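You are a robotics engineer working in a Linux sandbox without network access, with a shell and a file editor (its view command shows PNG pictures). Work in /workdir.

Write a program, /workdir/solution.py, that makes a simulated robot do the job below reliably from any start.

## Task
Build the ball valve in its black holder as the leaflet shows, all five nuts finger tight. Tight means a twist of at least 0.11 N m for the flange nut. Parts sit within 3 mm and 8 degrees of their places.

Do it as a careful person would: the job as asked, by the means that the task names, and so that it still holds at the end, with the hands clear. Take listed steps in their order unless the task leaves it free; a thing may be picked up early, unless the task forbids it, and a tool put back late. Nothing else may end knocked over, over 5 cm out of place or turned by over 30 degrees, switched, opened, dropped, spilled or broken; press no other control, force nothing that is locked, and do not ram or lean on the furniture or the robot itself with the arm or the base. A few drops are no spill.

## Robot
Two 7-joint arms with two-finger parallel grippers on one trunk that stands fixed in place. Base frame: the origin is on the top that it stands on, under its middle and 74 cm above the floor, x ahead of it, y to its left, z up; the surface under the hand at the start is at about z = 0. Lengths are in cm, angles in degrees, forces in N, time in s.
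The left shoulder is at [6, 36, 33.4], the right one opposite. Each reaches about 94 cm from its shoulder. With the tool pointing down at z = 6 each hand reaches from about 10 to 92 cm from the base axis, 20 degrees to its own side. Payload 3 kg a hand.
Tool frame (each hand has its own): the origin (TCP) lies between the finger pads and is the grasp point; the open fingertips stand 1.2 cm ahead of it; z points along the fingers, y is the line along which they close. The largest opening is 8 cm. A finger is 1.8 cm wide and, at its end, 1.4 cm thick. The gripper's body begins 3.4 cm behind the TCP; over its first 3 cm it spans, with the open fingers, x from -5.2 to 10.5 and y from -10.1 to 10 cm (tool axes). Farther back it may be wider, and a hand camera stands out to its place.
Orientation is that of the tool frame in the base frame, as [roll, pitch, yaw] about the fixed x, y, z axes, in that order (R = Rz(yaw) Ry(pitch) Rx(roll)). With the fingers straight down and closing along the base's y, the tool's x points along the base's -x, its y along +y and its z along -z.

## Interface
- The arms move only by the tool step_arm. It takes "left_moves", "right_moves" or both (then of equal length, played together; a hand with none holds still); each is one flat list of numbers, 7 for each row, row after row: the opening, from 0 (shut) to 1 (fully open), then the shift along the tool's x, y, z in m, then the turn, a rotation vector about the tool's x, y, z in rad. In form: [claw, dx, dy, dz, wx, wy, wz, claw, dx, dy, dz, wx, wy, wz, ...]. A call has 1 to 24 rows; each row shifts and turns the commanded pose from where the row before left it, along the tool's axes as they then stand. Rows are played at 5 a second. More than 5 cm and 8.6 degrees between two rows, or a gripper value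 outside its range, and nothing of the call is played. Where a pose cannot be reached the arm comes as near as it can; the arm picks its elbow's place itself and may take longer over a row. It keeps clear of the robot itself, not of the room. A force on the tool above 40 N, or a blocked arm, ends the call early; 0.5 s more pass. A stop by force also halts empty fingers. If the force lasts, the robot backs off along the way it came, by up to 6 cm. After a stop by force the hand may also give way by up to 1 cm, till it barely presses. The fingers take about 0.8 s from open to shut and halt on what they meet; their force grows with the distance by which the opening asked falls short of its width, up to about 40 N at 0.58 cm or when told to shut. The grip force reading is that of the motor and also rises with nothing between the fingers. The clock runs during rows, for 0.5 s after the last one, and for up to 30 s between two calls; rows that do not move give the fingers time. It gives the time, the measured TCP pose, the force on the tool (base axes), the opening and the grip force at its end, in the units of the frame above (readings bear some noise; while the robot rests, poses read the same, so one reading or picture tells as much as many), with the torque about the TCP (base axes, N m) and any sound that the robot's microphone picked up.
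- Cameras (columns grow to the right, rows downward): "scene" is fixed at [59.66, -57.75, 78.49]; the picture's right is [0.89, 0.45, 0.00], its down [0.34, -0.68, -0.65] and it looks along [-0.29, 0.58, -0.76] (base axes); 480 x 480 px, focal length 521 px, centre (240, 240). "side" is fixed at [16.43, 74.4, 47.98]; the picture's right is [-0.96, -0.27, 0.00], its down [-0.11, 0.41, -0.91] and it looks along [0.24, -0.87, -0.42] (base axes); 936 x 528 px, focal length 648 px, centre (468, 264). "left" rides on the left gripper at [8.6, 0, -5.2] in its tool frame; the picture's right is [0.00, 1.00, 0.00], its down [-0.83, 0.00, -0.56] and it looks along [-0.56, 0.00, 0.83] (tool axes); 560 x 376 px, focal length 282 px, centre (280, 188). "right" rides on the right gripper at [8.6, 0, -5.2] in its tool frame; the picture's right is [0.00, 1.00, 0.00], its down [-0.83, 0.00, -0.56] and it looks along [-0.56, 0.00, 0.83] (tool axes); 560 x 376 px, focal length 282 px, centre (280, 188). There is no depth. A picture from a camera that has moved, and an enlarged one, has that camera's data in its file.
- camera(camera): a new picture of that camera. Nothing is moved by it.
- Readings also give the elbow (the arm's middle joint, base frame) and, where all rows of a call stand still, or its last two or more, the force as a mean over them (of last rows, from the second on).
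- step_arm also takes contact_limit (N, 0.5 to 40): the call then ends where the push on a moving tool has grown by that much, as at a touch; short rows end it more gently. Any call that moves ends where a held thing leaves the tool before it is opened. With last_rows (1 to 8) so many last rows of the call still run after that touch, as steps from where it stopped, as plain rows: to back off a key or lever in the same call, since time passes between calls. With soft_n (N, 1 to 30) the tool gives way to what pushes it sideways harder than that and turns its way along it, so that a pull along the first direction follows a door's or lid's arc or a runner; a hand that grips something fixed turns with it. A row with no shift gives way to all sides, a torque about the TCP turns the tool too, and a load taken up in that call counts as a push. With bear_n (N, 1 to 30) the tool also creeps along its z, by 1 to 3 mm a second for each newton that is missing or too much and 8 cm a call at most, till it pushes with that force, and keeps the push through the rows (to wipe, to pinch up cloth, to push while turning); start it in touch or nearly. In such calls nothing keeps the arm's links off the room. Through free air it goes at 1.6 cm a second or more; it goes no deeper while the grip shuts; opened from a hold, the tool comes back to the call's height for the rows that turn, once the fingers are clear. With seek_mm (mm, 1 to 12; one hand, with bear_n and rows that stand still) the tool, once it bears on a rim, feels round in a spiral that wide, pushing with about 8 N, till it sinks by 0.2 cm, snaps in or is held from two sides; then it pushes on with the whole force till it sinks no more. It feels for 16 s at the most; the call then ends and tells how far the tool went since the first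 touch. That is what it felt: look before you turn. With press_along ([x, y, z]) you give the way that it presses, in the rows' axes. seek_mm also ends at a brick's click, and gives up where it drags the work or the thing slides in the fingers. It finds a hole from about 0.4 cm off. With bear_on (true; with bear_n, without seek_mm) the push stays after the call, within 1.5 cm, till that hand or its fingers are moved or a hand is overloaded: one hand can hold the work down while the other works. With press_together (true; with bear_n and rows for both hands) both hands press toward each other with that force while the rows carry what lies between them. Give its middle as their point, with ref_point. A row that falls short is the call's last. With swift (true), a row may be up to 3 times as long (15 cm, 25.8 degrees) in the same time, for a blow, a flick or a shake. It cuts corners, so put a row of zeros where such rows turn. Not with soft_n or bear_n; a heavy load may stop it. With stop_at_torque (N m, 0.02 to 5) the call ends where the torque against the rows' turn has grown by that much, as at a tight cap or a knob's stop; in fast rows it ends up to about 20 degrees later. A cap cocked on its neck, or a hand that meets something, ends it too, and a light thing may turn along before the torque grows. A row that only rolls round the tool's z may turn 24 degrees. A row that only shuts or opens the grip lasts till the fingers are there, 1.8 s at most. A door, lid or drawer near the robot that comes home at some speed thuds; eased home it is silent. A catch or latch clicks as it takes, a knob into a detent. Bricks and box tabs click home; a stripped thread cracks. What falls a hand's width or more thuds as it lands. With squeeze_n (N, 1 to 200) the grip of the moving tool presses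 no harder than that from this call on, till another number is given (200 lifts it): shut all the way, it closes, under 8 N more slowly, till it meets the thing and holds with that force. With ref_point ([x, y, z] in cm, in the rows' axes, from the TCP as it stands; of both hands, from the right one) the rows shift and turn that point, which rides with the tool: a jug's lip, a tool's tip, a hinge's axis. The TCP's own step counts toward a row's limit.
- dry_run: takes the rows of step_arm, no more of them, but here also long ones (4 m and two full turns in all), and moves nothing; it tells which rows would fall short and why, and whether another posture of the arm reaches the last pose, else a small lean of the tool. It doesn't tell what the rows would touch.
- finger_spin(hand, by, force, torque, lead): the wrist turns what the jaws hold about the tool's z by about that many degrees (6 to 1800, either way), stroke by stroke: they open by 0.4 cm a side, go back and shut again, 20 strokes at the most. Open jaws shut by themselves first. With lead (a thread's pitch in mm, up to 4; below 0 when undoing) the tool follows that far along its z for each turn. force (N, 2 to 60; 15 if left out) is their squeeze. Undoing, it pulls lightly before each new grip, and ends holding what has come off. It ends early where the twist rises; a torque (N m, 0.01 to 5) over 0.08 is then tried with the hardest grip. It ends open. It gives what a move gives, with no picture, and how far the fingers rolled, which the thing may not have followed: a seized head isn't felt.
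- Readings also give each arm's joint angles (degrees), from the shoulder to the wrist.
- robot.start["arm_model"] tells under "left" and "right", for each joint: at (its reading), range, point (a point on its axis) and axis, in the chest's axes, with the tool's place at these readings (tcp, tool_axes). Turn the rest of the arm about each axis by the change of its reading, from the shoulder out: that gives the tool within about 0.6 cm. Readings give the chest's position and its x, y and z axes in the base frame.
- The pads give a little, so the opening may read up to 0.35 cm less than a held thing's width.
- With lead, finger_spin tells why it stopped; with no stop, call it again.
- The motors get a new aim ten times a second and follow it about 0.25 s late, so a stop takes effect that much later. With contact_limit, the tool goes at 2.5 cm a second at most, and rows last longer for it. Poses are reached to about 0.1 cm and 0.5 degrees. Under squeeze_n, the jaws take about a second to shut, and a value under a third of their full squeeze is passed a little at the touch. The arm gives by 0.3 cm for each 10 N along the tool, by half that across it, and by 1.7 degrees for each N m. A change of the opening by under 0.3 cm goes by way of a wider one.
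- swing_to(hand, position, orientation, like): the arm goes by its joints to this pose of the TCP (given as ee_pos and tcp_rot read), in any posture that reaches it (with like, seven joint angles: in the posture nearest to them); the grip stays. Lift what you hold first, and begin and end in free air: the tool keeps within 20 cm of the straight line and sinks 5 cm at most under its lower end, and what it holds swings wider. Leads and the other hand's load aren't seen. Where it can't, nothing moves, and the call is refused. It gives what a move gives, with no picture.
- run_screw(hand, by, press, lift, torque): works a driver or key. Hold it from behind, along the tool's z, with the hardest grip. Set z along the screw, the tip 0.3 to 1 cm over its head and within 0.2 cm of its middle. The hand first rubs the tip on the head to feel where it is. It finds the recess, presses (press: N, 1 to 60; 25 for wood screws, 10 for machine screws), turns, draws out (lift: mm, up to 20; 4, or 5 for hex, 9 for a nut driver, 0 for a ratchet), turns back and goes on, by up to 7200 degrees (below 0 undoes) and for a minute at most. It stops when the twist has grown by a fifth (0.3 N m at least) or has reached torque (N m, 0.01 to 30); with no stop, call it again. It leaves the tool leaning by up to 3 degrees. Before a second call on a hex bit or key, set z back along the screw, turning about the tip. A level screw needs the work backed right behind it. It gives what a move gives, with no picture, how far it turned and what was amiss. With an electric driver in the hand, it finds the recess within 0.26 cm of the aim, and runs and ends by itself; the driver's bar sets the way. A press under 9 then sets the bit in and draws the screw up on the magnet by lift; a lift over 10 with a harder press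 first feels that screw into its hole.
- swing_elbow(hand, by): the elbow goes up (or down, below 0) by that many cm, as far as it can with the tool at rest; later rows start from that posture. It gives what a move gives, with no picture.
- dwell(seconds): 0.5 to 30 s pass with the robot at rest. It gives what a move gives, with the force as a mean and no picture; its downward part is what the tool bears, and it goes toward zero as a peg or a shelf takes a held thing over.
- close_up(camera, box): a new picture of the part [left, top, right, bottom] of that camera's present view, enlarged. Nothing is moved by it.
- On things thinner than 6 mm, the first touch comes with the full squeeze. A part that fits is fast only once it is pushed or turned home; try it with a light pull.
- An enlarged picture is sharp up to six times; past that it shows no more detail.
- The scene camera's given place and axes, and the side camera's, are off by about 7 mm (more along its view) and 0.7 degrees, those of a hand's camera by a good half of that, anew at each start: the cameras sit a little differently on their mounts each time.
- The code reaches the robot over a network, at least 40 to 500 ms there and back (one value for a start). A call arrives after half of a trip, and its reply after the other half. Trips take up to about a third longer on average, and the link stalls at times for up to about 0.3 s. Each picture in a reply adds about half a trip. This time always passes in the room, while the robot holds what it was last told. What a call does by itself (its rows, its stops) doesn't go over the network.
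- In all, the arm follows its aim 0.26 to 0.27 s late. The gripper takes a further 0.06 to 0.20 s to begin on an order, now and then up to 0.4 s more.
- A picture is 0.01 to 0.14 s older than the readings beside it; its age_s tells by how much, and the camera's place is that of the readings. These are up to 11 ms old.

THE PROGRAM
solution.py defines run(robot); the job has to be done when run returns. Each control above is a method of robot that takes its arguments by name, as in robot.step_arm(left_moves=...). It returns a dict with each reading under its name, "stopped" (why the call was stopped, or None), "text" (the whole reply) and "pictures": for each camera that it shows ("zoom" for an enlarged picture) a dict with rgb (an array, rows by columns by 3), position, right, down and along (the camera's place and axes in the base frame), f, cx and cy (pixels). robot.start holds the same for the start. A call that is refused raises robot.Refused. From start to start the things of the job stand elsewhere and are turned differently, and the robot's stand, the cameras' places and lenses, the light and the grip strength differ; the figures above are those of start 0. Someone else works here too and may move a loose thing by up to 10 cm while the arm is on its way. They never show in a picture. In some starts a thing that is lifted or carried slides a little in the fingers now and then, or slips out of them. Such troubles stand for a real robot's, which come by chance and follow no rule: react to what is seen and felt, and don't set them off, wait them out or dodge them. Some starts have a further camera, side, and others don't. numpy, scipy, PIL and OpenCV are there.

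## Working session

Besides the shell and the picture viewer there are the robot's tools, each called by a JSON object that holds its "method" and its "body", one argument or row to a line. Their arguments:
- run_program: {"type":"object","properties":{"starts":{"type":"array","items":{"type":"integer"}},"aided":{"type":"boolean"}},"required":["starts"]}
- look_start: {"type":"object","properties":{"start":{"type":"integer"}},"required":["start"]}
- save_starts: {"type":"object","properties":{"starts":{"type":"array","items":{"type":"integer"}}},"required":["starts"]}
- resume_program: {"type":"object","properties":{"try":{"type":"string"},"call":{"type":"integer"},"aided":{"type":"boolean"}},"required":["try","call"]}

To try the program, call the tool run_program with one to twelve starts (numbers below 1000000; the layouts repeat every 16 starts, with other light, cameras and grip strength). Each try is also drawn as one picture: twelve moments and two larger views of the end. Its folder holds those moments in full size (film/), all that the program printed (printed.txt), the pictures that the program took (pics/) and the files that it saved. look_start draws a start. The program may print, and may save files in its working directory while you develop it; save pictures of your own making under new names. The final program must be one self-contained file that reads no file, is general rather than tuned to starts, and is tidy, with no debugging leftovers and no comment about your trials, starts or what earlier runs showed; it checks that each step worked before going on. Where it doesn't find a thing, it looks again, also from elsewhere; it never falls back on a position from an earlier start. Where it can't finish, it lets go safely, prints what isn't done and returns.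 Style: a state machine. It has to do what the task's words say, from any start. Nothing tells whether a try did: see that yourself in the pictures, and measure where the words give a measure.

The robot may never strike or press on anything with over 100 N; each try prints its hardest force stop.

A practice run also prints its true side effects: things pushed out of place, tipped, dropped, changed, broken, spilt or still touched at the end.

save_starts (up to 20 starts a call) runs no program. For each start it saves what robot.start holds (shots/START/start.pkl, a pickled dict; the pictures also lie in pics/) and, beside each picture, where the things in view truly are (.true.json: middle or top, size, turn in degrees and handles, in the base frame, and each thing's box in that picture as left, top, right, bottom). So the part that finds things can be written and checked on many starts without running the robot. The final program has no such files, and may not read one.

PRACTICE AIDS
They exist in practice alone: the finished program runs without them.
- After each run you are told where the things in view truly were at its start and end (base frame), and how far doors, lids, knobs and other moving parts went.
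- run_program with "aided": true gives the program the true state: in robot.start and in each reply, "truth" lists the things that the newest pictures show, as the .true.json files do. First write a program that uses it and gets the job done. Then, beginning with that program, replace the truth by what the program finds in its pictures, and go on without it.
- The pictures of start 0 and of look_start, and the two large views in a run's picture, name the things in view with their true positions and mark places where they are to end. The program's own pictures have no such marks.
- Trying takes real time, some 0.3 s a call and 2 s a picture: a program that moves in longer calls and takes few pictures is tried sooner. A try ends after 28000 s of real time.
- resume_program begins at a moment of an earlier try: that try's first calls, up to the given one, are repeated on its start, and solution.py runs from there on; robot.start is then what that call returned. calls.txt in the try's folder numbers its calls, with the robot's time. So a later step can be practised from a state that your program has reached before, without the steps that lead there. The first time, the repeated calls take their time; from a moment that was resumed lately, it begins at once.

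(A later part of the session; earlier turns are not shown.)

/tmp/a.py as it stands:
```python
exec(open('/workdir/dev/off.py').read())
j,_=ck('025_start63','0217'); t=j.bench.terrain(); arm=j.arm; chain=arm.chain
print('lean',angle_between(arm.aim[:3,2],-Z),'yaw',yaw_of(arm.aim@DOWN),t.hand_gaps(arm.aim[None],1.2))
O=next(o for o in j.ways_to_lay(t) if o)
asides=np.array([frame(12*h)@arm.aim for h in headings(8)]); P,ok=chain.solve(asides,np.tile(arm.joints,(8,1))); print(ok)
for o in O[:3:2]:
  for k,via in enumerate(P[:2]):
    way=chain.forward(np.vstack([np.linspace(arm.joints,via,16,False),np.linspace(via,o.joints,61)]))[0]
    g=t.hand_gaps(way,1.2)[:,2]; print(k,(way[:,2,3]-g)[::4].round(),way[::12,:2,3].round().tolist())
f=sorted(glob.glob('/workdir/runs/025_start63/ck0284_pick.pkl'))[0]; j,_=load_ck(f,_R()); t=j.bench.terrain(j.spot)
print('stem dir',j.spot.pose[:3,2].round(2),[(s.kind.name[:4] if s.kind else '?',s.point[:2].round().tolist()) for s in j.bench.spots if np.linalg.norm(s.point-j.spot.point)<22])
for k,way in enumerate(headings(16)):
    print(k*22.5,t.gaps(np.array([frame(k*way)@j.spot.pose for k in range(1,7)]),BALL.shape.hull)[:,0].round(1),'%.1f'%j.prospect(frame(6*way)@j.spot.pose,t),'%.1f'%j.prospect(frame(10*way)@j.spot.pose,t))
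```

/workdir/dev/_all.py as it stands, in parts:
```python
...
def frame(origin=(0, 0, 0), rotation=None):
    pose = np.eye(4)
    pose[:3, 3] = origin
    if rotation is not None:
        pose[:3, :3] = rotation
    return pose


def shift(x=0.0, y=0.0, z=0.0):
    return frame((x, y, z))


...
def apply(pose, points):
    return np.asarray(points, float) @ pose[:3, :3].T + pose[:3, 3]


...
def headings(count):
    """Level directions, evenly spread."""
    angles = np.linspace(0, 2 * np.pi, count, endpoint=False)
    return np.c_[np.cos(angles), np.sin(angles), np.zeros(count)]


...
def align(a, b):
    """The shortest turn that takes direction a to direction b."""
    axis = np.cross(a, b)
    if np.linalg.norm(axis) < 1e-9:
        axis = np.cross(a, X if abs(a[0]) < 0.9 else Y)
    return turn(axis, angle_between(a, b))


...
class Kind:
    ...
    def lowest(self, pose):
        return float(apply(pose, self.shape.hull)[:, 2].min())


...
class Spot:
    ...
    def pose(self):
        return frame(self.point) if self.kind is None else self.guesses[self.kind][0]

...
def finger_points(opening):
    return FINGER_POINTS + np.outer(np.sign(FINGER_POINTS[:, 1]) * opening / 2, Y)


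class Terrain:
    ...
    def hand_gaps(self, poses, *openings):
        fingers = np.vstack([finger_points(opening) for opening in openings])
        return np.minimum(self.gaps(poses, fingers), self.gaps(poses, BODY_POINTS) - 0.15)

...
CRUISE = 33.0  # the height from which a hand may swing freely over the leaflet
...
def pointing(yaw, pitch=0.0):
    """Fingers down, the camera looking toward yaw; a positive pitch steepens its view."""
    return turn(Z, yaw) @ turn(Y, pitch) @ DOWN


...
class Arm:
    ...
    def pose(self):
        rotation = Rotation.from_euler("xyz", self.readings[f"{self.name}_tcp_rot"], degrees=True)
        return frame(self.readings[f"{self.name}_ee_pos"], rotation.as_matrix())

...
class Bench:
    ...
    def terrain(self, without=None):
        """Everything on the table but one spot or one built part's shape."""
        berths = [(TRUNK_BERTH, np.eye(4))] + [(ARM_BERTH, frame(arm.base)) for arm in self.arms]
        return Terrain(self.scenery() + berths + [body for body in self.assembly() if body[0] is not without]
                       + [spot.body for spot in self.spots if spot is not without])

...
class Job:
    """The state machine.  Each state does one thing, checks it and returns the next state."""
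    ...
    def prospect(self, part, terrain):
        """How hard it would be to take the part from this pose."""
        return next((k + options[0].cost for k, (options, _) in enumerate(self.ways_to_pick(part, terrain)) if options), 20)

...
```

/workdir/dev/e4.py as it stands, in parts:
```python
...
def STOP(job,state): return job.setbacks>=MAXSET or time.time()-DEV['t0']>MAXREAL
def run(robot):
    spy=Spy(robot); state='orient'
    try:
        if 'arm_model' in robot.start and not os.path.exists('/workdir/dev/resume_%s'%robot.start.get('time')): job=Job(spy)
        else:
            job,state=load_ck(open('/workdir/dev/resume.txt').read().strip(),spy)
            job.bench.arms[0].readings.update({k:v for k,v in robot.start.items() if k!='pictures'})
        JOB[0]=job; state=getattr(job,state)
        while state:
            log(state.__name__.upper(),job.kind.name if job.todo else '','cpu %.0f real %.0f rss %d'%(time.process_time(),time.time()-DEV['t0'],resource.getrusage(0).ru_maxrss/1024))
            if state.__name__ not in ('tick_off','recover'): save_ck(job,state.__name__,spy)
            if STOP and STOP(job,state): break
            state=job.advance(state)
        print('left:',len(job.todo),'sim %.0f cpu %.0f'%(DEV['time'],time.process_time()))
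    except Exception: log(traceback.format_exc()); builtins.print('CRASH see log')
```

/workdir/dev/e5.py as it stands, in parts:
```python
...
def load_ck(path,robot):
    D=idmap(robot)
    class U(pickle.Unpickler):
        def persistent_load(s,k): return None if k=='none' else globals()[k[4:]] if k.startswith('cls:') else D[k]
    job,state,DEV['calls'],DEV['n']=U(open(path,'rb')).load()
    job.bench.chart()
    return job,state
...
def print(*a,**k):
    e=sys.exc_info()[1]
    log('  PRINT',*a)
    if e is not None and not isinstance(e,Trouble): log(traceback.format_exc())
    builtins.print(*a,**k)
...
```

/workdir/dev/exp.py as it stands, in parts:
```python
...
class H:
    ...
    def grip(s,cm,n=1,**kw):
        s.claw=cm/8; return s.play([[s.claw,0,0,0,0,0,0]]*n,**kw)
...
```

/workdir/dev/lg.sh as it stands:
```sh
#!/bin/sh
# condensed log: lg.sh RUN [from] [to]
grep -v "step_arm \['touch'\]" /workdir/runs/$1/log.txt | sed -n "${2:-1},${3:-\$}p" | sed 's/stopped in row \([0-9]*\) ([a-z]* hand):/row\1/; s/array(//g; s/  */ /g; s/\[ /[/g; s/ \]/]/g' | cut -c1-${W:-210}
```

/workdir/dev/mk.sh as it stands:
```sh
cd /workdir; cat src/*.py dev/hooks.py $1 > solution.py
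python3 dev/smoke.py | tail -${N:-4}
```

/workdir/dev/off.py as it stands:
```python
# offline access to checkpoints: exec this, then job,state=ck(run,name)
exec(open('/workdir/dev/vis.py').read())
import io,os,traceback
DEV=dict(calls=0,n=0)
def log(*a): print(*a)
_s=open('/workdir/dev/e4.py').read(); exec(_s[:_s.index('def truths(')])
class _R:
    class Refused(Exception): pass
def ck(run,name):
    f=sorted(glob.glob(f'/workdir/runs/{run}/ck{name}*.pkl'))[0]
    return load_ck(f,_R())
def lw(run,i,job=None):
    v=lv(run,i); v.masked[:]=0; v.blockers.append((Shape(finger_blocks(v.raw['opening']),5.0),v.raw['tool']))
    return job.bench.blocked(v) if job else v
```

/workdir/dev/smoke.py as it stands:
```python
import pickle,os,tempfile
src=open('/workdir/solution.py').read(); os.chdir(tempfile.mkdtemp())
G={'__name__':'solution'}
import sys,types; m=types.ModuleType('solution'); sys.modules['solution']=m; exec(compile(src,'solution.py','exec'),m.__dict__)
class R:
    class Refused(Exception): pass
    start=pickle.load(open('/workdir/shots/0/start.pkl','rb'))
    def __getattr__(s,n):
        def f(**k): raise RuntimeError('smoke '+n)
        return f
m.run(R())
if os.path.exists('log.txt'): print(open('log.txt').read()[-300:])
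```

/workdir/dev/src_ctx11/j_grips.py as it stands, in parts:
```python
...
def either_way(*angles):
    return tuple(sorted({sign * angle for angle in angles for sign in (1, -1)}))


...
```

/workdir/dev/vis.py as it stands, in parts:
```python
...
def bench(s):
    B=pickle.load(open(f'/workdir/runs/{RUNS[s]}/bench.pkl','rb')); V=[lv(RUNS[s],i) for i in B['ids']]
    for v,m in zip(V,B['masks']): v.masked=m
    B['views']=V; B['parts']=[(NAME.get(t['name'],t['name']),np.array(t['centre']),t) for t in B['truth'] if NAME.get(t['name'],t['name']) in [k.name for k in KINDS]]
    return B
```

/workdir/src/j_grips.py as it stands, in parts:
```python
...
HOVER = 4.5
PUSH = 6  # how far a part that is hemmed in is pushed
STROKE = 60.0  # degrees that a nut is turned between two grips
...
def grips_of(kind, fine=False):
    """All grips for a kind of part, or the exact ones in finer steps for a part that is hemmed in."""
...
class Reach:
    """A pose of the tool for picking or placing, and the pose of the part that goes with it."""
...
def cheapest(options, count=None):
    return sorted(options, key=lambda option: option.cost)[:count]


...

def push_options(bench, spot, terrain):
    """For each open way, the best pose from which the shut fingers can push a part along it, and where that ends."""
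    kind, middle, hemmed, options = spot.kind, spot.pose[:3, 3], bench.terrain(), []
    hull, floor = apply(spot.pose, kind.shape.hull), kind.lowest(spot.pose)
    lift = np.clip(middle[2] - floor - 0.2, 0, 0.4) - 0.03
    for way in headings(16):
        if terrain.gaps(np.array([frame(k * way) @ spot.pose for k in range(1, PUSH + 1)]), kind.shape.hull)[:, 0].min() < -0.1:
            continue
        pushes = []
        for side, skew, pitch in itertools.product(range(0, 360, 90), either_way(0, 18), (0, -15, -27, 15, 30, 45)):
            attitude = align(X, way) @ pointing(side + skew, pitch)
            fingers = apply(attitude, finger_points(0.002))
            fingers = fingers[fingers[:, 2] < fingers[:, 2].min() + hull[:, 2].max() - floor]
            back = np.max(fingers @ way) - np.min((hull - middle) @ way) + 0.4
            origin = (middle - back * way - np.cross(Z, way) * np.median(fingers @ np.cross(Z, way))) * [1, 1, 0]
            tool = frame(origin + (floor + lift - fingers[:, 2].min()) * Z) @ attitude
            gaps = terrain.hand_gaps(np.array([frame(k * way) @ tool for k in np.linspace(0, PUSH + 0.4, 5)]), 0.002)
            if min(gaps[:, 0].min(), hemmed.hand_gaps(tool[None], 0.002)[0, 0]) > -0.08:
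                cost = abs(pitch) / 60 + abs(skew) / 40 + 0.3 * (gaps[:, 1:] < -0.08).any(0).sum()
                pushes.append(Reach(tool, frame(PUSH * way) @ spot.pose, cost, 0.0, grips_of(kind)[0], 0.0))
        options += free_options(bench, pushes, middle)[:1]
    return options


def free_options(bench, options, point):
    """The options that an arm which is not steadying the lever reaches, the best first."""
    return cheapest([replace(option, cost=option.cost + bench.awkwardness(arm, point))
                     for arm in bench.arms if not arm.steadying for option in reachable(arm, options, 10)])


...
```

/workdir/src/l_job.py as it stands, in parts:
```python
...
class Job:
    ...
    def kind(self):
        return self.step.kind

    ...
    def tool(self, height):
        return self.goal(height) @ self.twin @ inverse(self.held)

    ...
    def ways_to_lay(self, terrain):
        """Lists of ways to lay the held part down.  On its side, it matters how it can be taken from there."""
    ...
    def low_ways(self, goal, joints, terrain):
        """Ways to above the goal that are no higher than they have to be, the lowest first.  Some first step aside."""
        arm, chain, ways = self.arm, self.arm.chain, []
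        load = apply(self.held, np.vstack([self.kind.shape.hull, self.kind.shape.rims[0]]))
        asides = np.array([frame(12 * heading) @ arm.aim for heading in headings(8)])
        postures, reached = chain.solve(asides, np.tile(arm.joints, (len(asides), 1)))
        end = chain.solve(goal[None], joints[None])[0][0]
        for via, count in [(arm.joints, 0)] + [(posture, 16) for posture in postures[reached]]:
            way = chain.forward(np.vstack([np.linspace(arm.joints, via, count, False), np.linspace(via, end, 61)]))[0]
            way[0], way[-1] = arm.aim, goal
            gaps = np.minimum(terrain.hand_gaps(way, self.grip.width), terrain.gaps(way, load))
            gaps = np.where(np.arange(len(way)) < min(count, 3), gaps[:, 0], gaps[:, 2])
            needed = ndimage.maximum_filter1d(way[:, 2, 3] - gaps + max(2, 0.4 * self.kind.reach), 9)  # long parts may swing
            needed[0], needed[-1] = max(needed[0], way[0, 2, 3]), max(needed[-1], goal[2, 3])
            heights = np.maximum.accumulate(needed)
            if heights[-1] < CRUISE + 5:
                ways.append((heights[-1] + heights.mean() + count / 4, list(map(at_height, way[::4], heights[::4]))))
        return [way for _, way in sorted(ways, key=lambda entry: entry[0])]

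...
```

```bash
cd /workdir; cat src/c_parts.py; export OMP_NUM_THREADS=1; python3 /tmp/a.py
```

```text
# ---------------------------------------------------------------- the holder, its trays and the leaflet
# The holder's frame: x along the pipe, y toward the leaflet, z = 0 on the table.

CORNERS = ((1, 1), (-1, -1), (1, -1), (-1, 1))
STUDS = [(3.5 * a, 1.9 * b) for a, b in CORNERS]
FLANGE = rectangle(9, 5.6, 0.95)
ON_SIDE = turn(Y, 90)


def holder_shape(outlines):
    """The holder with the housing; without outlines, only its round marks count as edges."""
    top = "t" if outlines else ""
    cavity = (rectangle(4.75, 4.2),)
    return Shape([
        Slab(rectangle(15.8, 9.8), 0, 1.3, edges=top),
        Slab(rectangle(5.8, 5.2), 1.3, 5.6, cavity, ""),
        Slab(FLANGE, 5.55, 6.25, cavity, top + "h" * outlines),
        Slab(hexagon(3.2), 2.4, 5.9, edges="", pose=shift(z=4) @ ON_SIDE),
        Slab(hexagon(3.2), -5.9, -2.4, edges="", pose=shift(z=4) @ ON_SIDE),
        Slab(circle(1.38), 1.3, 2.1, edges="t"),
        *[Slab(circle(0.97, 6.8 * a, 3.8 * b), 1.3, 1.35, edges="t") for a, b in CORNERS],
        *[Slab(circle(0.8, *stud), 6.3, 8.55, edges="s") for stud in STUDS],
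        *[Slab(circle(0.6, *stud), 8.5, 8.72, edges="t") for stud in STUDS],
    ], 0.3 if outlines else 0.12)


HOLDER, HOLDER_MARKS = holder_shape(True), holder_shape(False)


def fittings(*entries):
    return Shape([Slab(outline, 0.8, top) for outline, top in entries], 1.0)


SEAT_RACKS, BALL_CUP = ((-16.5, -6.5), (-23, -6.5)), (-31, -6.5)
TRAYS = Shape([Slab(rectangle(26, 23, x=x), 0, 0.8) for x in (-25.5, 25.5)], 1.0)
RACKS = fittings((rectangle(4.2, 4.6, 0.3, *BALL_CUP), 4.6), *[(rectangle(1.7, 4.9, 0.3, *at), 2.1) for at in SEAT_RACKS])
SHOULDERS = fittings(*[(circle(2.7, -16.5, y), 1.6) for y in (1, 7.5)])  # the levels at which washers lie on their pegs
PEGS = fittings(*[(rectangle(0.6, 4, 0, x, 4), 1.7) for x in (-29.6, -24.4)],
                (circle(1.5, -16.5, 1), 1.6), (circle(1.15, -16.5, 1), 2.15),
                (circle(1.2, -16.5, 7.5), 1.6), (circle(0.7, -16.5, 7.5), 2.05),
                *[(circle(0.7, 15.9 + 4.8 * k, 1.5), 1.25) for k in range(5)],
                *[(circle(1.1, x, -6), 1.2) for x in (29, 34.5)],
                *[(rectangle(0.6, 1.6, 0, x, 7.75), 1.6) for x in (19, 28.5)],
                *[(circle(0.7, x + 12.2 * a, 10.7 * b), 0.85) for x in (-25.5, 25.5) for a, b in CORNERS])

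# The leaflet's frame lies in the middle of its lower edge.
LEAFLET = Shape([Slab(rectangle(42, 30, y=15), -0.3, 0, edges="t", pose=turn(X, 60))], 1.0)
LEAFLET_STAND = Shape([Slab(rectangle(42, 19.5 - y, y=(19.5 + y) / 2), 0, min(1.9 * y + 1.9, 27), edges="")
                       for y in range(14)], 2.0)

# ---------------------------------------------------------------- the robot's own bodies


def block(x, y, z):
    return Slab(rectangle(x[1] - x[0], y[1] - y[0], 0, np.mean(x), np.mean(y)), *z, edges="")


def finger_blocks(opening):
    return [block((-half, half), sorted((side * opening / 2, side * (opening / 2 + thickness))), z)
            for side in (1, -1)
            for half, thickness, z in ((0.9, 1.48, (-0.6, 1.2)), (1.0, 2.1, (-1.4, -0.6)), (1.1, 2.65, (-3.6, -1.4)))]


HAND_BLOCKS = [
    block((-2.1, 2.1), (-10.1, 10.1), (-6, -3.5)), block((-3.2, 3.2), (-10.1, 10.1), (-11, -6)),
    block((-5.2, -2.8), (-1.6, 1.6), (-8, -4.5)),
    block((2, 8), (-0.8, 0.8), (-9.5, -6.6)), block((7.5, 10.8), (-1.4, 1.4), (-8.2, -4.9)),
    Slab(circle(9.6), -16, -11, edges=""), Slab(circle(15), -30, -15, edges=""),
]
CAMERA = frame((8.63, 0, -5.15), np.array([[0, 1, 0], [-0.8267, 0, -0.5627], [-0.5627, 0, 0.8267]]).T)
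TRUNK = Shape([Slab(circle(10), 0, 8), block((-8, 6.5), (-4, 4), (7, 10)), Slab(circle(5), 0, 60)], 2.0)
ARM_FOOT = Shape([Slab(rectangle(24, 19, 7, x=-4), 0, 6), Slab(circle(14), 0, 45)], 2.0)
TRUNK_BERTH, ARM_BERTH = (Shape([Slab(circle(width), 0, 45)], 2.0) for width in (7.2, 20.4))  # the robot keeps out of these

# ---------------------------------------------------------------- the loose parts


@dataclass(eq=False)
class Kind:
    """One sort of part.  Its frame stands upright, with the origin where the part is best recognised."""
    name: str
    colour: str
    shape: Shape
    twins: list  # turns that leave the part looking the same
    rests: list  # attitudes in which it may be found
    clarity: float  # the share of its edges that a picture usually bears out
    grain: float = 0.07  # how finely its edges are searched for
    focus: tuple = (0, 0, 0)  # the point that has to be put in place most exactly

    @property
    def reach(self):
        return float(np.linalg.norm(self.shape.hull, axis=1).max())

    @property
    def stable(self):
        """The attitudes in which it rests on a level surface."""
        return [rest for rest in self.rests if not 1 < tilt_of(rest) < 85]

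    def lowest(self, pose):
        return float(apply(pose, self.shape.hull)[:, 2].min())


def spun(attitudes, step, period=360):
    return [turn(Z, yaw) @ attitude for attitude in attitudes for yaw in np.arange(0, period, step)]


def ring(name, colour, diameter, bore, height, clarity):
    shape = Shape([Slab(circle(diameter), -height / 2, height / 2, (circle(bore),), "tbh" + "s" * (height > 0.5))], 0.1)
    return Kind(name, colour, shape, spun([UPRIGHT, FLIPPED], 15),
                [UPRIGHT] + spun([turn(Y, 20), turn(Y, 40)], 30) + spun([ON_SIDE] * (height > 0.5), 20, 180), clarity)


UPRIGHT, FLIPPED = np.eye(4), turn(X, 180)
STUD_HOLES = [circle(0.93, *stud) for stud in STUDS]

SEAT = Kind("seat", "white",
            Shape([Slab(rectangle(3.8, 3.8, 0.58), -0.31, 0.31, (circle(2.25),), pose=ON_SIDE)]),
            spun([turn(X, roll) for roll in (0, 90, 180, 270)], 180),
            spun([UPRIGHT], 10, 180) + spun([ON_SIDE], 10, 90), 0.68, 0.1)
BALL = Kind("ball", "steel",
            BallShape([Slab(circle(0.93), -2.39, -1.8, edges="bs"), Slab(circle(1.75), 1.4, 1.83, edges="t"),
                       Slab(circle(1.19), 1.83, 6.54, edges="ts"), Slab(rectangle(0.81, 0.81), 6.54, 7.46, edges="ts"),
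                       Slab(circle(0.77), 7.46, 9.15, edges="ts")], 1.81, 1.97),
            spun([UPRIGHT], 180),
            spun([UPRIGHT], 15, 180) + spun([turn(Y, 99) @ turn(Z, roll) for roll in (0, 90)], 7.5), 0.63, 0.14)
THRUST_WASHER = ring("thrust washer", "black", 2.2, 1.3, 0.27, 0.78)
GASKET = Kind("gasket", "green",
              Shape([Slab(FLANGE, -0.1, 0.1, (rectangle(4.5, 3.92), *STUD_HOLES), "th")], 0.2),
              spun([UPRIGHT, FLIPPED], 180), spun([UPRIGHT, turn(Y, 11), turn(Y, -11)], 7.5, 180), 0.8, 0.15)
BONNET = Kind("bonnet", "brass",
              Shape([Slab(FLANGE, -0.75, 0, STUD_HOLES), Slab(circle(2.8), 0, 2.25, (circle(2.06),), "tsh")], 0.2),
              spun([UPRIGHT], 180), spun([UPRIGHT], 7.5, 180), 0.66, 0.15)
NUT = Kind("nut", "steel",
           Shape([Slab(circle(1.66), -0.6, -0.5, (circle(0.87),), "tbh"),
                  Slab(hexagon(1.3), -0.5, 0.55, (circle(0.87),), "tsh")], 0.1),
           spun([UPRIGHT], 60),
           spun([UPRIGHT, FLIPPED], 15, 60) + spun([turn(Y, 101) @ turn(Z, 30)], 15)
           + spun([turn(Y, 38) @ turn(Z, roll) for roll in (0, 30)], 30), 0.63)
PACKING_RING = ring("packing ring", "white", 2.0, 1.27, 0.74, 0.85)
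BUSH = Kind("gland bush", "brass",
            Shape([Slab(circle(1.88), -0.65, -0.15, (circle(1.25),), "bs"),
                   Slab(circle(2.73), -0.15, 0.62, (circle(1.25),))], 0.1),
            spun([UPRIGHT], 15), [UPRIGHT, FLIPPED] + spun([turn(Y, 20), turn(Y, 40), ON_SIDE], 30), 0.83)
HUB = -7.32
LEVER = Kind("lever", "red",
             Shape([Slab(rectangle(7.72, 1.93, 0.25), -0.26, 0.26, edges="tb"),
                    Slab(rectangle(3.2, 1.58, x=-5), -0.18, 0.18, edges="t"),
                    Slab(circle(2.56, HUB), -0.49, 0.49, (rectangle(0.86, 0.86, x=HUB),))], 0.15),
             [UPRIGHT, FLIPPED], spun([UPRIGHT, turn(X, 28), turn(X, -28)], 7.5), 0.7, 0.15, (HUB, 0, 0))
STEEL_WASHER = ring("steel washer", "steel", 2.15, 0.95, 0.2, 0.85)
KINDS = (SEAT, BALL, THRUST_WASHER, GASKET, BONNET, NUT, PACKING_RING, BUSH, LEVER, STEEL_WASHER)


lean 34.464910056259626 yaw 177.81699549874594 [[  9.802   9.289 -30.666]]
[ True  True  True  True  True  True  True  True]
0 [44. 43. 42.  2.  4.  4.  2.  3.  2.  2.  2.  1.  1.  2. 41. 42.  2.  2.  3.  4.] [[3.0, -15.0], [11.0, -15.0], [17.0, -21.0], [19.0, -29.0], [22.0, -36.0], [25.0, -42.0], [28.0, -47.0]]
1 [44.  7.  5.  3.  4.  3.  2.  3.  2.  2.  2.  2.  1. 41. 42. 42. 42.  2.  3.  4.] [[3.0, -15.0], [9.0, -9.0], [13.0, -14.0], [17.0, -24.0], [20.0, -34.0], [24.0, -41.0], [27.0, -46.0]]
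0 [ 44.  43.  42.   2.   4.   8.   8.   9.   8.   7.   9.  16.  21.  26.  29.  29.  27.  22.  24. 180.] [[3.0, -15.0], [11.0, -15.0], [20.0, -10.0], [27.0, -2.0], [31.0, 8.0], [32.0, 17.0], [30.0, 24.0]]
1 [ 44.   7.   5.   3.   4.   7.   8.   3.   6.   6.   9.  15.  20.  25.  28.  29.  20.  22.  24. 180.] [[3.0, -15.0], [9.0, -9.0], [16.0, -3.0], [23.0, 3.0], [27.0, 11.0], [29.0, 18.0], [29.0, 24.0]]
stem dir [ 0.87 -0.47 -0.16] [('bonn', [17.0, -14.0]), ('ball', [7.0, -18.0]), ('nut', [15.0, -8.0]), ('?', [9.0, -1.0])]
0.0 [-0.  -0.  -0.  -0.  -0.  -1.4] 20.0 3.2
22.5 [-0.  -0.  -0.  -0.  -1.4 -1.4] 20.0 20.0
45.0 [-0.  -0.  -0.  -1.4 -1.6 -1.4] 20.0 20.0
67.5 [-0.  -0.  -1.1 -1.6 -1.6 -1.6] 8.7 20.0
90.0 [-0.  -0.  -0.  -1.6 -1.6 -1.6] 4.0 4.2
112.5 [-0. -0. -0. -0. -0. -0.] 9.3 3.9
135.0 [-0. -0. -0. -0. -0. -0.] 10.1 9.9
157.5 [-0. -0. -0. -0. -0. -0.] 20.0 10.9
180.0 [-0. -0. -0. -0. -0. -0.] 20.0 20.0
202.5 [-0. -0. -0. -0. -0. -0.] 20.0 20.0
225.0 [ -0.   -0.   -0.   -0.   -0.  -44.6] 20.0 20.0
247.5 [ -0.   -0.   -0.   -0.   -0.  -44.9] 20.0 20.0
270.0 [-0. -0. -0. -0. -0. -0.] 20.0 20.0
292.5 [-0. -0. -0. -0. -0. -0.] 20.0 20.0
315.0 [-0. -0. -0. -0. -0. -0.] 20.0 20.0
337.5 [-0. -0. -0. -0. -0. -0.] 20.0 3.4
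```

```bash
cd /workdir; python3 - <<'E'
from dev.sub import sub
sub('src/l_job.py','''            gaps = np.minimum(terrain.hand_gaps(way, self.grip.width), terrain.gaps(way, load))
            gaps = np.where(np.arange(len(way)) < min(count, 3), gaps[:, 0], gaps[:, 2])
            needed = ndimage.maximum_filter1d(way[:, 2, 3] - gaps + max(2, 0.4 * self.kind.reach), 9)  # long parts may swing
''','''            floors = way[:, 2, 3, None] - np.minimum(terrain.hand_gaps(way, self.grip.width), terrain.gaps(way, load))
            tight = (floors[:, 2] > CRUISE) | (np.arange(len(way)) < min(count, 3))
            leeway = max(2, 0.4 * self.kind.reach)  # long parts may swing
            needed = ndimage.maximum_filter1d(np.where(tight, floors[:, 0], floors[:, 2]) + leeway, 9)
''')
E
cat > /tmp/a.py <<'E'
exec(open('/workdir/dev/off.py').read())
j,_=ck('025_start63','0217'); t=j.bench.terrain(); arm=j.arm; chain=arm.chain
for O in j.ways_to_lay(t):
  for o in O:
    W=j.low_ways(shift(z=2)@o.tool,o.joints,t)
    print(o.tool[:3,3].round(),'%.1f'%o.cost,len(W),[round(w[-1][2,3]) for w in W])
E
export OMP_NUM_THREADS=1; python3 /tmp/a.py
```

```text
[ 28. -48.   8.] 0.3 1 [14]
[ 28. -48.   8.] 0.5 1 [24]
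[29. 26.  8.] 1.3 3 [32, 32, 32]
[ 28. -48.   8.] 0.3 1 [14]
[ 28. -48.   8.] 0.4 1 [15]
[29. 27.  8.] 1.2 3 [32, 32, 33]
```

```bash
cd /workdir; python3 - <<'E'
from dev.sub import sub
s=open('src/j_grips.py').read()
a=s.index('def push_options'); b=s.index('def free_options')
new='''def push_options(bench, spot, terrain):
    """For each open way, the best pose from which the shut fingers can push a part along it, and where that ends."""
    kind, middle, hemmed, options = spot.kind, spot.pose[:3, 3], bench.terrain(), []
    hull, floor = apply(spot.pose, kind.shape.hull), kind.lowest(spot.pose)
    level = floor + np.clip(middle[2] - floor - 0.2, 0, 0.4) - 0.03
    for way, length in itertools.product(headings(16), PUSHES):
        slides = np.array([frame(along * way) for along in np.linspace(0, length, length + 1)])
        if terrain.gaps(slides[1:] @ spot.pose, kind.shape.hull)[:, 0].min() < -0.1:
            continue
        pushes, across = [], np.cross(Z, way)
        for side, skew, pitch in itertools.product(range(0, 360, 90), either_way(0, 18), (0, -15, -27, 15, 30, 45)):
            attitude = align(X, way) @ pointing(side + skew, pitch)
            fingers = apply(attitude, finger_points(0.002))
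            fingers = fingers[fingers[:, 2] < fingers[:, 2].min() + hull[:, 2].max() - floor]
            back = np.max(fingers @ way) - np.min((hull - middle) @ way) + 0.4
            for aside in (0, 0.6, -0.6):
                origin = (middle - back * way + (aside - np.median(fingers @ across)) * across) * [1, 1, 0]
                tool = frame(origin + (level - fingers[:, 2].min()) * Z) @ attitude
                if hemmed.hand_gaps(tool[None], 0.002)[0, 0] > -0.08:
                    gaps = terrain.hand_gaps(slides[::2] @ tool, 0.002).min(0)
                    cost = abs(pitch) / 60 + abs(skew) / 40 + abs(aside) + 0.3 * (gaps[1:] < -0.08).sum() + length / 10
                    pushes += [Reach(tool, slides[-1] @ spot.pose, cost, 0.0, grips_of(kind)[0], 0.0)] * int(gaps[0] > -0.08)
        options += free_options(bench, cheapest(pushes, 30), middle)[:1]
    return options


'''
open('src/j_grips.py','w').write(s[:a]+new+s[b:])
sub('src/j_grips.py','PUSH = 6  # how far a part that is hemmed in is pushed','PUSHES = (6, 10)  # how far a part that is hemmed in may be pushed')
E
cat > /tmp/a.py <<'E'
exec(open('/workdir/dev/off.py').read())
import time
for run,c in (('025_start63','0284'),('025_start53','0878'),('025_start49','0393')):
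    f=sorted(glob.glob(f'/workdir/runs/{run}/ck{c}_pick.pkl'))[0]; j,_=load_ck(f,_R()); t=j.bench.terrain(j.spot)
    t0=time.process_time(); O=push_options(j.bench,j.spot,t); t1=time.process_time()
    print(run,j.kind.name,len(O),'%.1fs'%(t1-t0))
    for o in O: print('  ',o.arm.name,(o.part-j.spot.pose)[:2,3].round(),'%.1f %.1f'%(o.cost,j.prospect(o.part,t)))
    print('%.1fs'%(time.process_time()-t1))
E
export OMP_NUM_THREADS=1; python3 /tmp/a.py
```

```text
025_start63 ball 6 2.1s
   left [-4.  4.] 2.3 10.1
   left [-6.  2.] 1.0 20.0
   left [-9.  4.] 1.4 10.9
   left [-0. -6.] 2.1 20.0
   left [ 6. -2.] 1.1 20.0
   left [ 9. -4.] 2.2 3.4
3.3s
025_start53 steel washer 7 1.1s
   left [6. 2.] 2.9 4.2
   left [4. 4.] 2.2 2.2
   left [7. 7.] 2.7 2.0
   left [2. 6.] 2.0 2.4
   left [4. 9.] 2.4 2.3
   left [-4.  4.] 2.6 3.0
   right [-6.  2.] 3.7 2.9
1.9s
025_start49 nut 8 1.7s
   left [-2.  6.] 1.9 2.5
   left [-4.  9.] 2.3 1.7
   left [-4.  4.] 2.2 3.1
   left [-7.  7.] 2.6 2.5
   left [ 2. -6.] 1.9 3.2
   left [ 4. -9.] 2.3 2.9
   left [ 4. -4.] 2.2 2.1
   left [ 7. -7.] 3.6 2.0
1.6s
```

```bash
cd /workdir; python3 - <<'E'
from dev.sub import sub
sub('dev/e4.py','''        if 'arm_model' in robot.start and not os.path.exists('/workdir/dev/resume_%s'%robot.start.get('time')): job=Job(spy)
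        else:
            job,state=load_ck(open('/workdir/dev/resume.txt').read().strip(),spy)
''','''        until=-1
        if robot.start.get('time',0)<1: job=Job(spy)
        else:
            rows=[l.split() for l in open('/workdir/dev/resume.txt') if l.strip()]
            path,steps=min(rows,key=lambda r: abs(load_ck(r[0],spy)[0].bench.arms[0].readings['time']-robot.start['time']))
            job,state=load_ck(path,spy); until=len(job.todo)-int(steps)
''')
sub('dev/e4.py',"            if STOP and STOP(job,state): break","            if STOP and STOP(job,state) or len(job.todo)<=until: break")
E
ls runs/025_start63/ck028* runs/025_start54/ck029*; W=220 sh dev/lg.sh 025_start54 | grep -v "head pan" | sed -n '/^\[26[0-9] /,/^\[31[0-9] /p' | head -40; grep -n "time" dev/smoke.py | head
```

```text
runs/025_start54/ck0294_pick.pkl
runs/025_start63/ck0284_find.pkl
runs/025_start63/ck0284_pick.pkl
[262 506s] held v76 same [2.91 -0. 0.62] open 5.43 | [3. -0.1 0.5]
[262 506s] CARRY gasket cpu 98 real 557 rss 288
[269 521s] held v77 same [2.91 -0. 0.62] open 5.43 | [3. -0. 0.6]
[269 521s] INSERT gasket cpu 98 real 574 rss 288
[272 527s] NOT IN h 2.36 off [0.08 0.01] F [-0.5, -0.3, 0.2] T [0.02, 0.02, -0.02]
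[274 528s] held v78 same [2.91 -0. 0.62] open 5.43 | [3. -0.1 0.5]
[277 534s] NOT IN h 2.26 off [0.06 0.07] F [0.2, 0.2, 0.0] T [0.0, 0.01, 0.0]
[279 535s] held v79 same [2.91 -0. 0.62] open 5.43 | [2.9 -0.1 0.5]
[282 543s] in h 1.05 off [0.03 0.08] F [-0.6, 0.4, 1.5] T [-0.03, 0.0, 0.0]
[283 544s] CHECK gasket cpu 99 real 603 rss 288
[287 547s] stem [80, 81] top [0.07 -0.01 13.15] yaw -1.0 | ball [0. -0. 7.4] y0 t0
[287 547s] placed [80, 81] [-0.2 0. 8.1] yaw -0.5 tilt 6.8 h 1.70 merit 0.55 | gasket [-0.1 -0. 7.7] y179 t16
[290 553s] stem [80, 81, 82] top [0.07 -0.01 13.16] yaw -0.8 | ball [0. -0. 7.4] y0 t0
[290 553s] placed [80, 81, 82] [-0.08 -0.02 7.67] yaw -0.3 tilt 16.0 h 1.27 merit 1.02 | gasket [-0.1 -0. 7.7] y179 t16
[292 562s] stem [80, 81, 82, 83] top [0.04 -0.01 13.13] yaw 0.2 | ball [0. -0. 7.4] y0 t0
[292 562s] placed [80, 81, 82, 83] [-0.09 -0.02 7.66] yaw -0.3 tilt 16.0 h 1.26 merit 0.97 | gasket [-0.1 -0. 7.7] y179 t16
[294 566s] stem [80, 81, 82, 83, 84] top [0.05 -0. 13.13] yaw -0.0 | ball [0. -0. 7.4] y0 t0
[294 566s] placed [80, 81, 82, 83, 84] [-0.09 -0.01 7.67] yaw -0.4 tilt 16.0 h 1.27 merit 0.96 | gasket [-0.1 -0. 7.7] y179 t16
[294 566s] PICK gasket cpu 106 real 629 rss 288
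[297 579s] approach 5 #0 right cost 1.7 lean 16 yaw 90 lift 0.08 w 5.60
[303 586s] shut -> 5.58 G 32 [-1.1, -0.7, 0.0]
[303 586s] gripped 5.58 refit [-0. 0.01 0.01] err [-0.08 0.04 0.08] F [-1.1, -0.7, 0.0]
[306 589s] PRINT gasket: it has shifted in the fingers
[306 589s] RECOVER gasket cpu 110 real 664 rss 288
[306 589s] PUT_DOWN gasket cpu 110 real 664 rss 288
[308 596s] ! step_arm ['heard: thud', 'row20 the held thing left the tool; the commanded pose is now the measured one']
[316 607s] survey 145 bonn1.03(1,-18) pack0.90(38,7) nut1.07(39,-3) nut1.14(12,-18) nut1.04(21,-8) nut0.90(-11,2) nut1.03(12,-12) stee0.99(-16,6) leve1.15(30,6) glan0.77(18,13) glan0.72(23,16) glan1.00(29,36) nut0.78(13,
9:        def f(**k): raise RuntimeError('smoke '+n)
```

```bash
cd /workdir; printf '/workdir/runs/025_start54/ck0294_pick.pkl 1\n/workdir/runs/025_start63/ck0284_pick.pkl 1\n' > dev/resume.txt; rm -f dev/resume_*; sh dev/mk.sh dev/e4.py
```

```text
[7 0s] RECOVER seat cpu 1 real 0 rss 104
[7 0s]   PRINT left: 15 sim 0 cpu 1
```

{"method": "resume_program", "body": {
  "try": "025_start54",
  "call": 294,
  "aided": true
}}

```text
start 54: the program ran to its end; ended at 627 s after 38 calls; force stops 2, the hardest at 40 N; side effects: none; picture: runs/028_start54/film.png
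truly, at the start (base frame, cm): valve seat middle [24.5, 22.5, 2.7], turned -90.0 degrees; valve seat middle [24.5, 29.0, 2.7], turned -90.0 degrees; valve ball middle [35.9, 42.3, 6.6], turned -125.0 degrees; thrust washer middle [32.0, 22.5, 1.8], turned -90.0 degrees; bonnet gasket middle [34.9, 30.7, 1.5], turned -89.0 degrees; valve bonnet middle [12.9, 5.5, 1.6], turned -169.0 degrees; packing ring middle [37.8, -31.9, 1.2], turned 52.0 degrees; gland bush middle [37.6, -3.6, 0.6], turned -41.0 degrees; valve lever middle [36.7, -21.4, 1.7], turned -82.0 degrees; steel washer middle [36.7, 22.2, 0.9], turned -95.0 degrees; flange nut middle [33.2, 17.3, 0.8], turned -10.0 degrees; flange nut middle [12.5, -5.9, 0.6], turned -158.0 degrees; flange nut middle [27.9, -33.2, 1.0], turned -112.0 degrees; flange nut middle [18.8, -6.4, 1.0], turned 62.0 degrees; flange nut middle [23.3, -15.2, 1.4], turned 132.0 degrees; leaflet middle [58.6, 0.0, 13.3], turned -92.0 degrees
truly, at the end (base frame, cm): valve seat middle [31.0, 8.0, 4.0], turned -90.0 degrees; valve seat middle [31.0, 4.1, 4.0], turned -90.0 degrees; valve ball middle [31.0, 6.0, 7.4], turned -90.0 degrees; thrust washer middle [31.0, 6.0, 6.0], turned -69.0 degrees; bonnet gasket middle [31.1, 6.0, 6.4], turned 90.0 degrees; valve bonnet middle [12.9, 5.5, 1.6], turned -169.0 degrees; packing ring middle [37.8, -31.9, 1.2], turned 52.0 degrees; gland bush middle [37.6, -3.6, 0.6], turned -41.0 degrees; valve lever middle [36.7, -21.4, 1.7], turned -82.0 degrees; steel washer middle [36.7, 22.2, 0.9], turned -95.0 degrees; flange nut middle [33.2, 17.3, 0.8], turned -10.0 degrees; flange nut middle [12.5, -5.9, 0.6], turned -158.0 degrees; flange nut middle [27.9, -33.2, 1.0], turned -112.0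 degrees; flange nut middle [18.8, -6.4, 1.0], turned 62.0 degrees; flange nut middle [23.3, -15.2, 1.4], turned 132.0 degrees; ball valve housing middle [31.0, 6.0, 5.0], turned -90.0 degrees
gasket: it has moved
left: 10 sim 627 cpu 10
```

```bash
cd /workdir; W=240 sh dev/lg.sh 028_start54 | grep -v "head pan"
```

```text
[294 0s] PICK gasket cpu 1 real 265 rss 145
[297 567s] approach 5 #0 right cost 1.7 lean 16 yaw 90 lift 0.08 w 5.60
[298 567s] PRINT gasket: it has moved
[298 567s] RECOVER gasket cpu 3 real 275 rss 179
[298 567s] INSPECT gasket cpu 3 real 275 rss 179
[303 575s] stem [86, 87] top [0.03 0.02 13.14] yaw 0.2 | ball [0. -0. 7.4] y0 t0
[303 575s] placed [86, 87] [-0.13 0.36 8.62] yaw 2.6 tilt 1.3 h 2.22 merit 0.68 | gasket [-0.1 0.5 8.8] y-176 t0
[305 578s] stem [86, 87, 88] top [0.03 0. 13.16] yaw 0.9 | ball [0. -0. 7.4] y0 t0
[305 578s] placed [86, 87, 88] [-0.11 0.46 8.8] yaw 3.5 tilt 0.2 h 2.40 merit 1.04 | gasket [-0.1 0.5 8.8] y-176 t0
[307 581s] stem [86, 87, 88, 89] top [0.03 0.01 13.15] yaw 0.2 | ball [0. -0. 7.4] y0 t0
[307 581s] placed [86, 87, 88, 89] [-0.11 0.46 8.81] yaw 3.5 tilt 0.1 h 2.41 merit 1.02 | gasket [-0.1 0.5 8.8] y-176 t0
[309 590s] stem [86, 87, 88, 89, 90] top [0.05 0.01 13.15] yaw 0.2 | ball [0. -0. 7.4] y0 t0
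[309 590s] placed [86, 87, 88, 89, 90] [-0.11 0.47 8.81] yaw 3.6 tilt 0.2 h 2.41 merit 1.01 | gasket [-0.1 0.5 8.8] y-176 t0
[309 590s] PICK gasket cpu 8 real 296 rss 224
[312 598s] approach 6 #0 right cost 1.4 lean 8 yaw 94 lift 0.00 w 5.60
[317 605s] shut -> 5.58 G 32 [0.7, 0.3, 1.5]
[317 605s] gripped 5.58 refit [-0. -0. 0.] err [0. 0.04 0.01] F [0.7, 0.3, 1.5]
[320 608s] held v92 same [2.27 -0. 1.02] open 5.58 | [2.3 -0. 1.]
[320 608s] CARRY gasket cpu 9 real 312 rss 254
[324 614s] held v93 same [2.27 -0. 1.02] open 5.58 | [2.3 -0. 1.]
[324 614s] INSERT gasket cpu 10 real 319 rss 254
[327 622s] in h 0.70 off [0.04 0.] F [0.2, 0.1, -0.4] T [0.0, 0.01, -0.02]
[328 624s] CHECK gasket cpu 10 real 331 rss 254
[332 627s] stem [94, 95] top [0.05 0.02 13.15] yaw -1.0 | ball [0. -0. 7.4] y0 t0
[332 627s] placed [94, 95] [-0. 0.06 6.4] yaw -0.0 tilt 0.4 h 0.00 merit 1.13 | gasket [0. 0.1 6.4] y179 t0
[332 627s] TICK_OFF gasket cpu 10 real 334 rss 254
[332 627s] FIND bonnet cpu 10 real 334 rss 266
[332 627s] PRINT left: 10 sim 627 cpu 10
```

```bash
cd /workdir; ls runs/028_start54 | grep -v "pkl" ; grep -in "force\|stop" runs/028_start54/calls.txt | cut -c1-200 | head; echo; grep -in "force\|stop" runs/025_start54/calls.txt | cut -c1-200 | head; sed -n 268,284p runs/028_start54/calls.txt | cut -c1-160
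```

```text
calls.txt
film
film.png
log.txt
pics
printed.txt
solution.py

268 514.9 s step_arm
269 515.1 s close_up
270 517.2 s step_arm
271 518.5 s step_arm
272 521.0 s step_arm
273 522.3 s step_arm
274 522.5 s close_up
275 524.5 s step_arm
276 525.7 s step_arm
277 527.7 s step_arm
278 529.1 s step_arm
279 529.3 s close_up
280 531.4 s step_arm
281 532.7 s step_arm
282 535.2 s step_arm
283 536.5 s step_arm
284 537.7 s step_arm
```

```bash
cd /workdir
sh dev/mk.sh dev/e4.py
```

```text
[7 0s] RECOVER seat cpu 1 real 0 rss 101
[7 0s]   PRINT left: 15 sim 0 cpu 1
```

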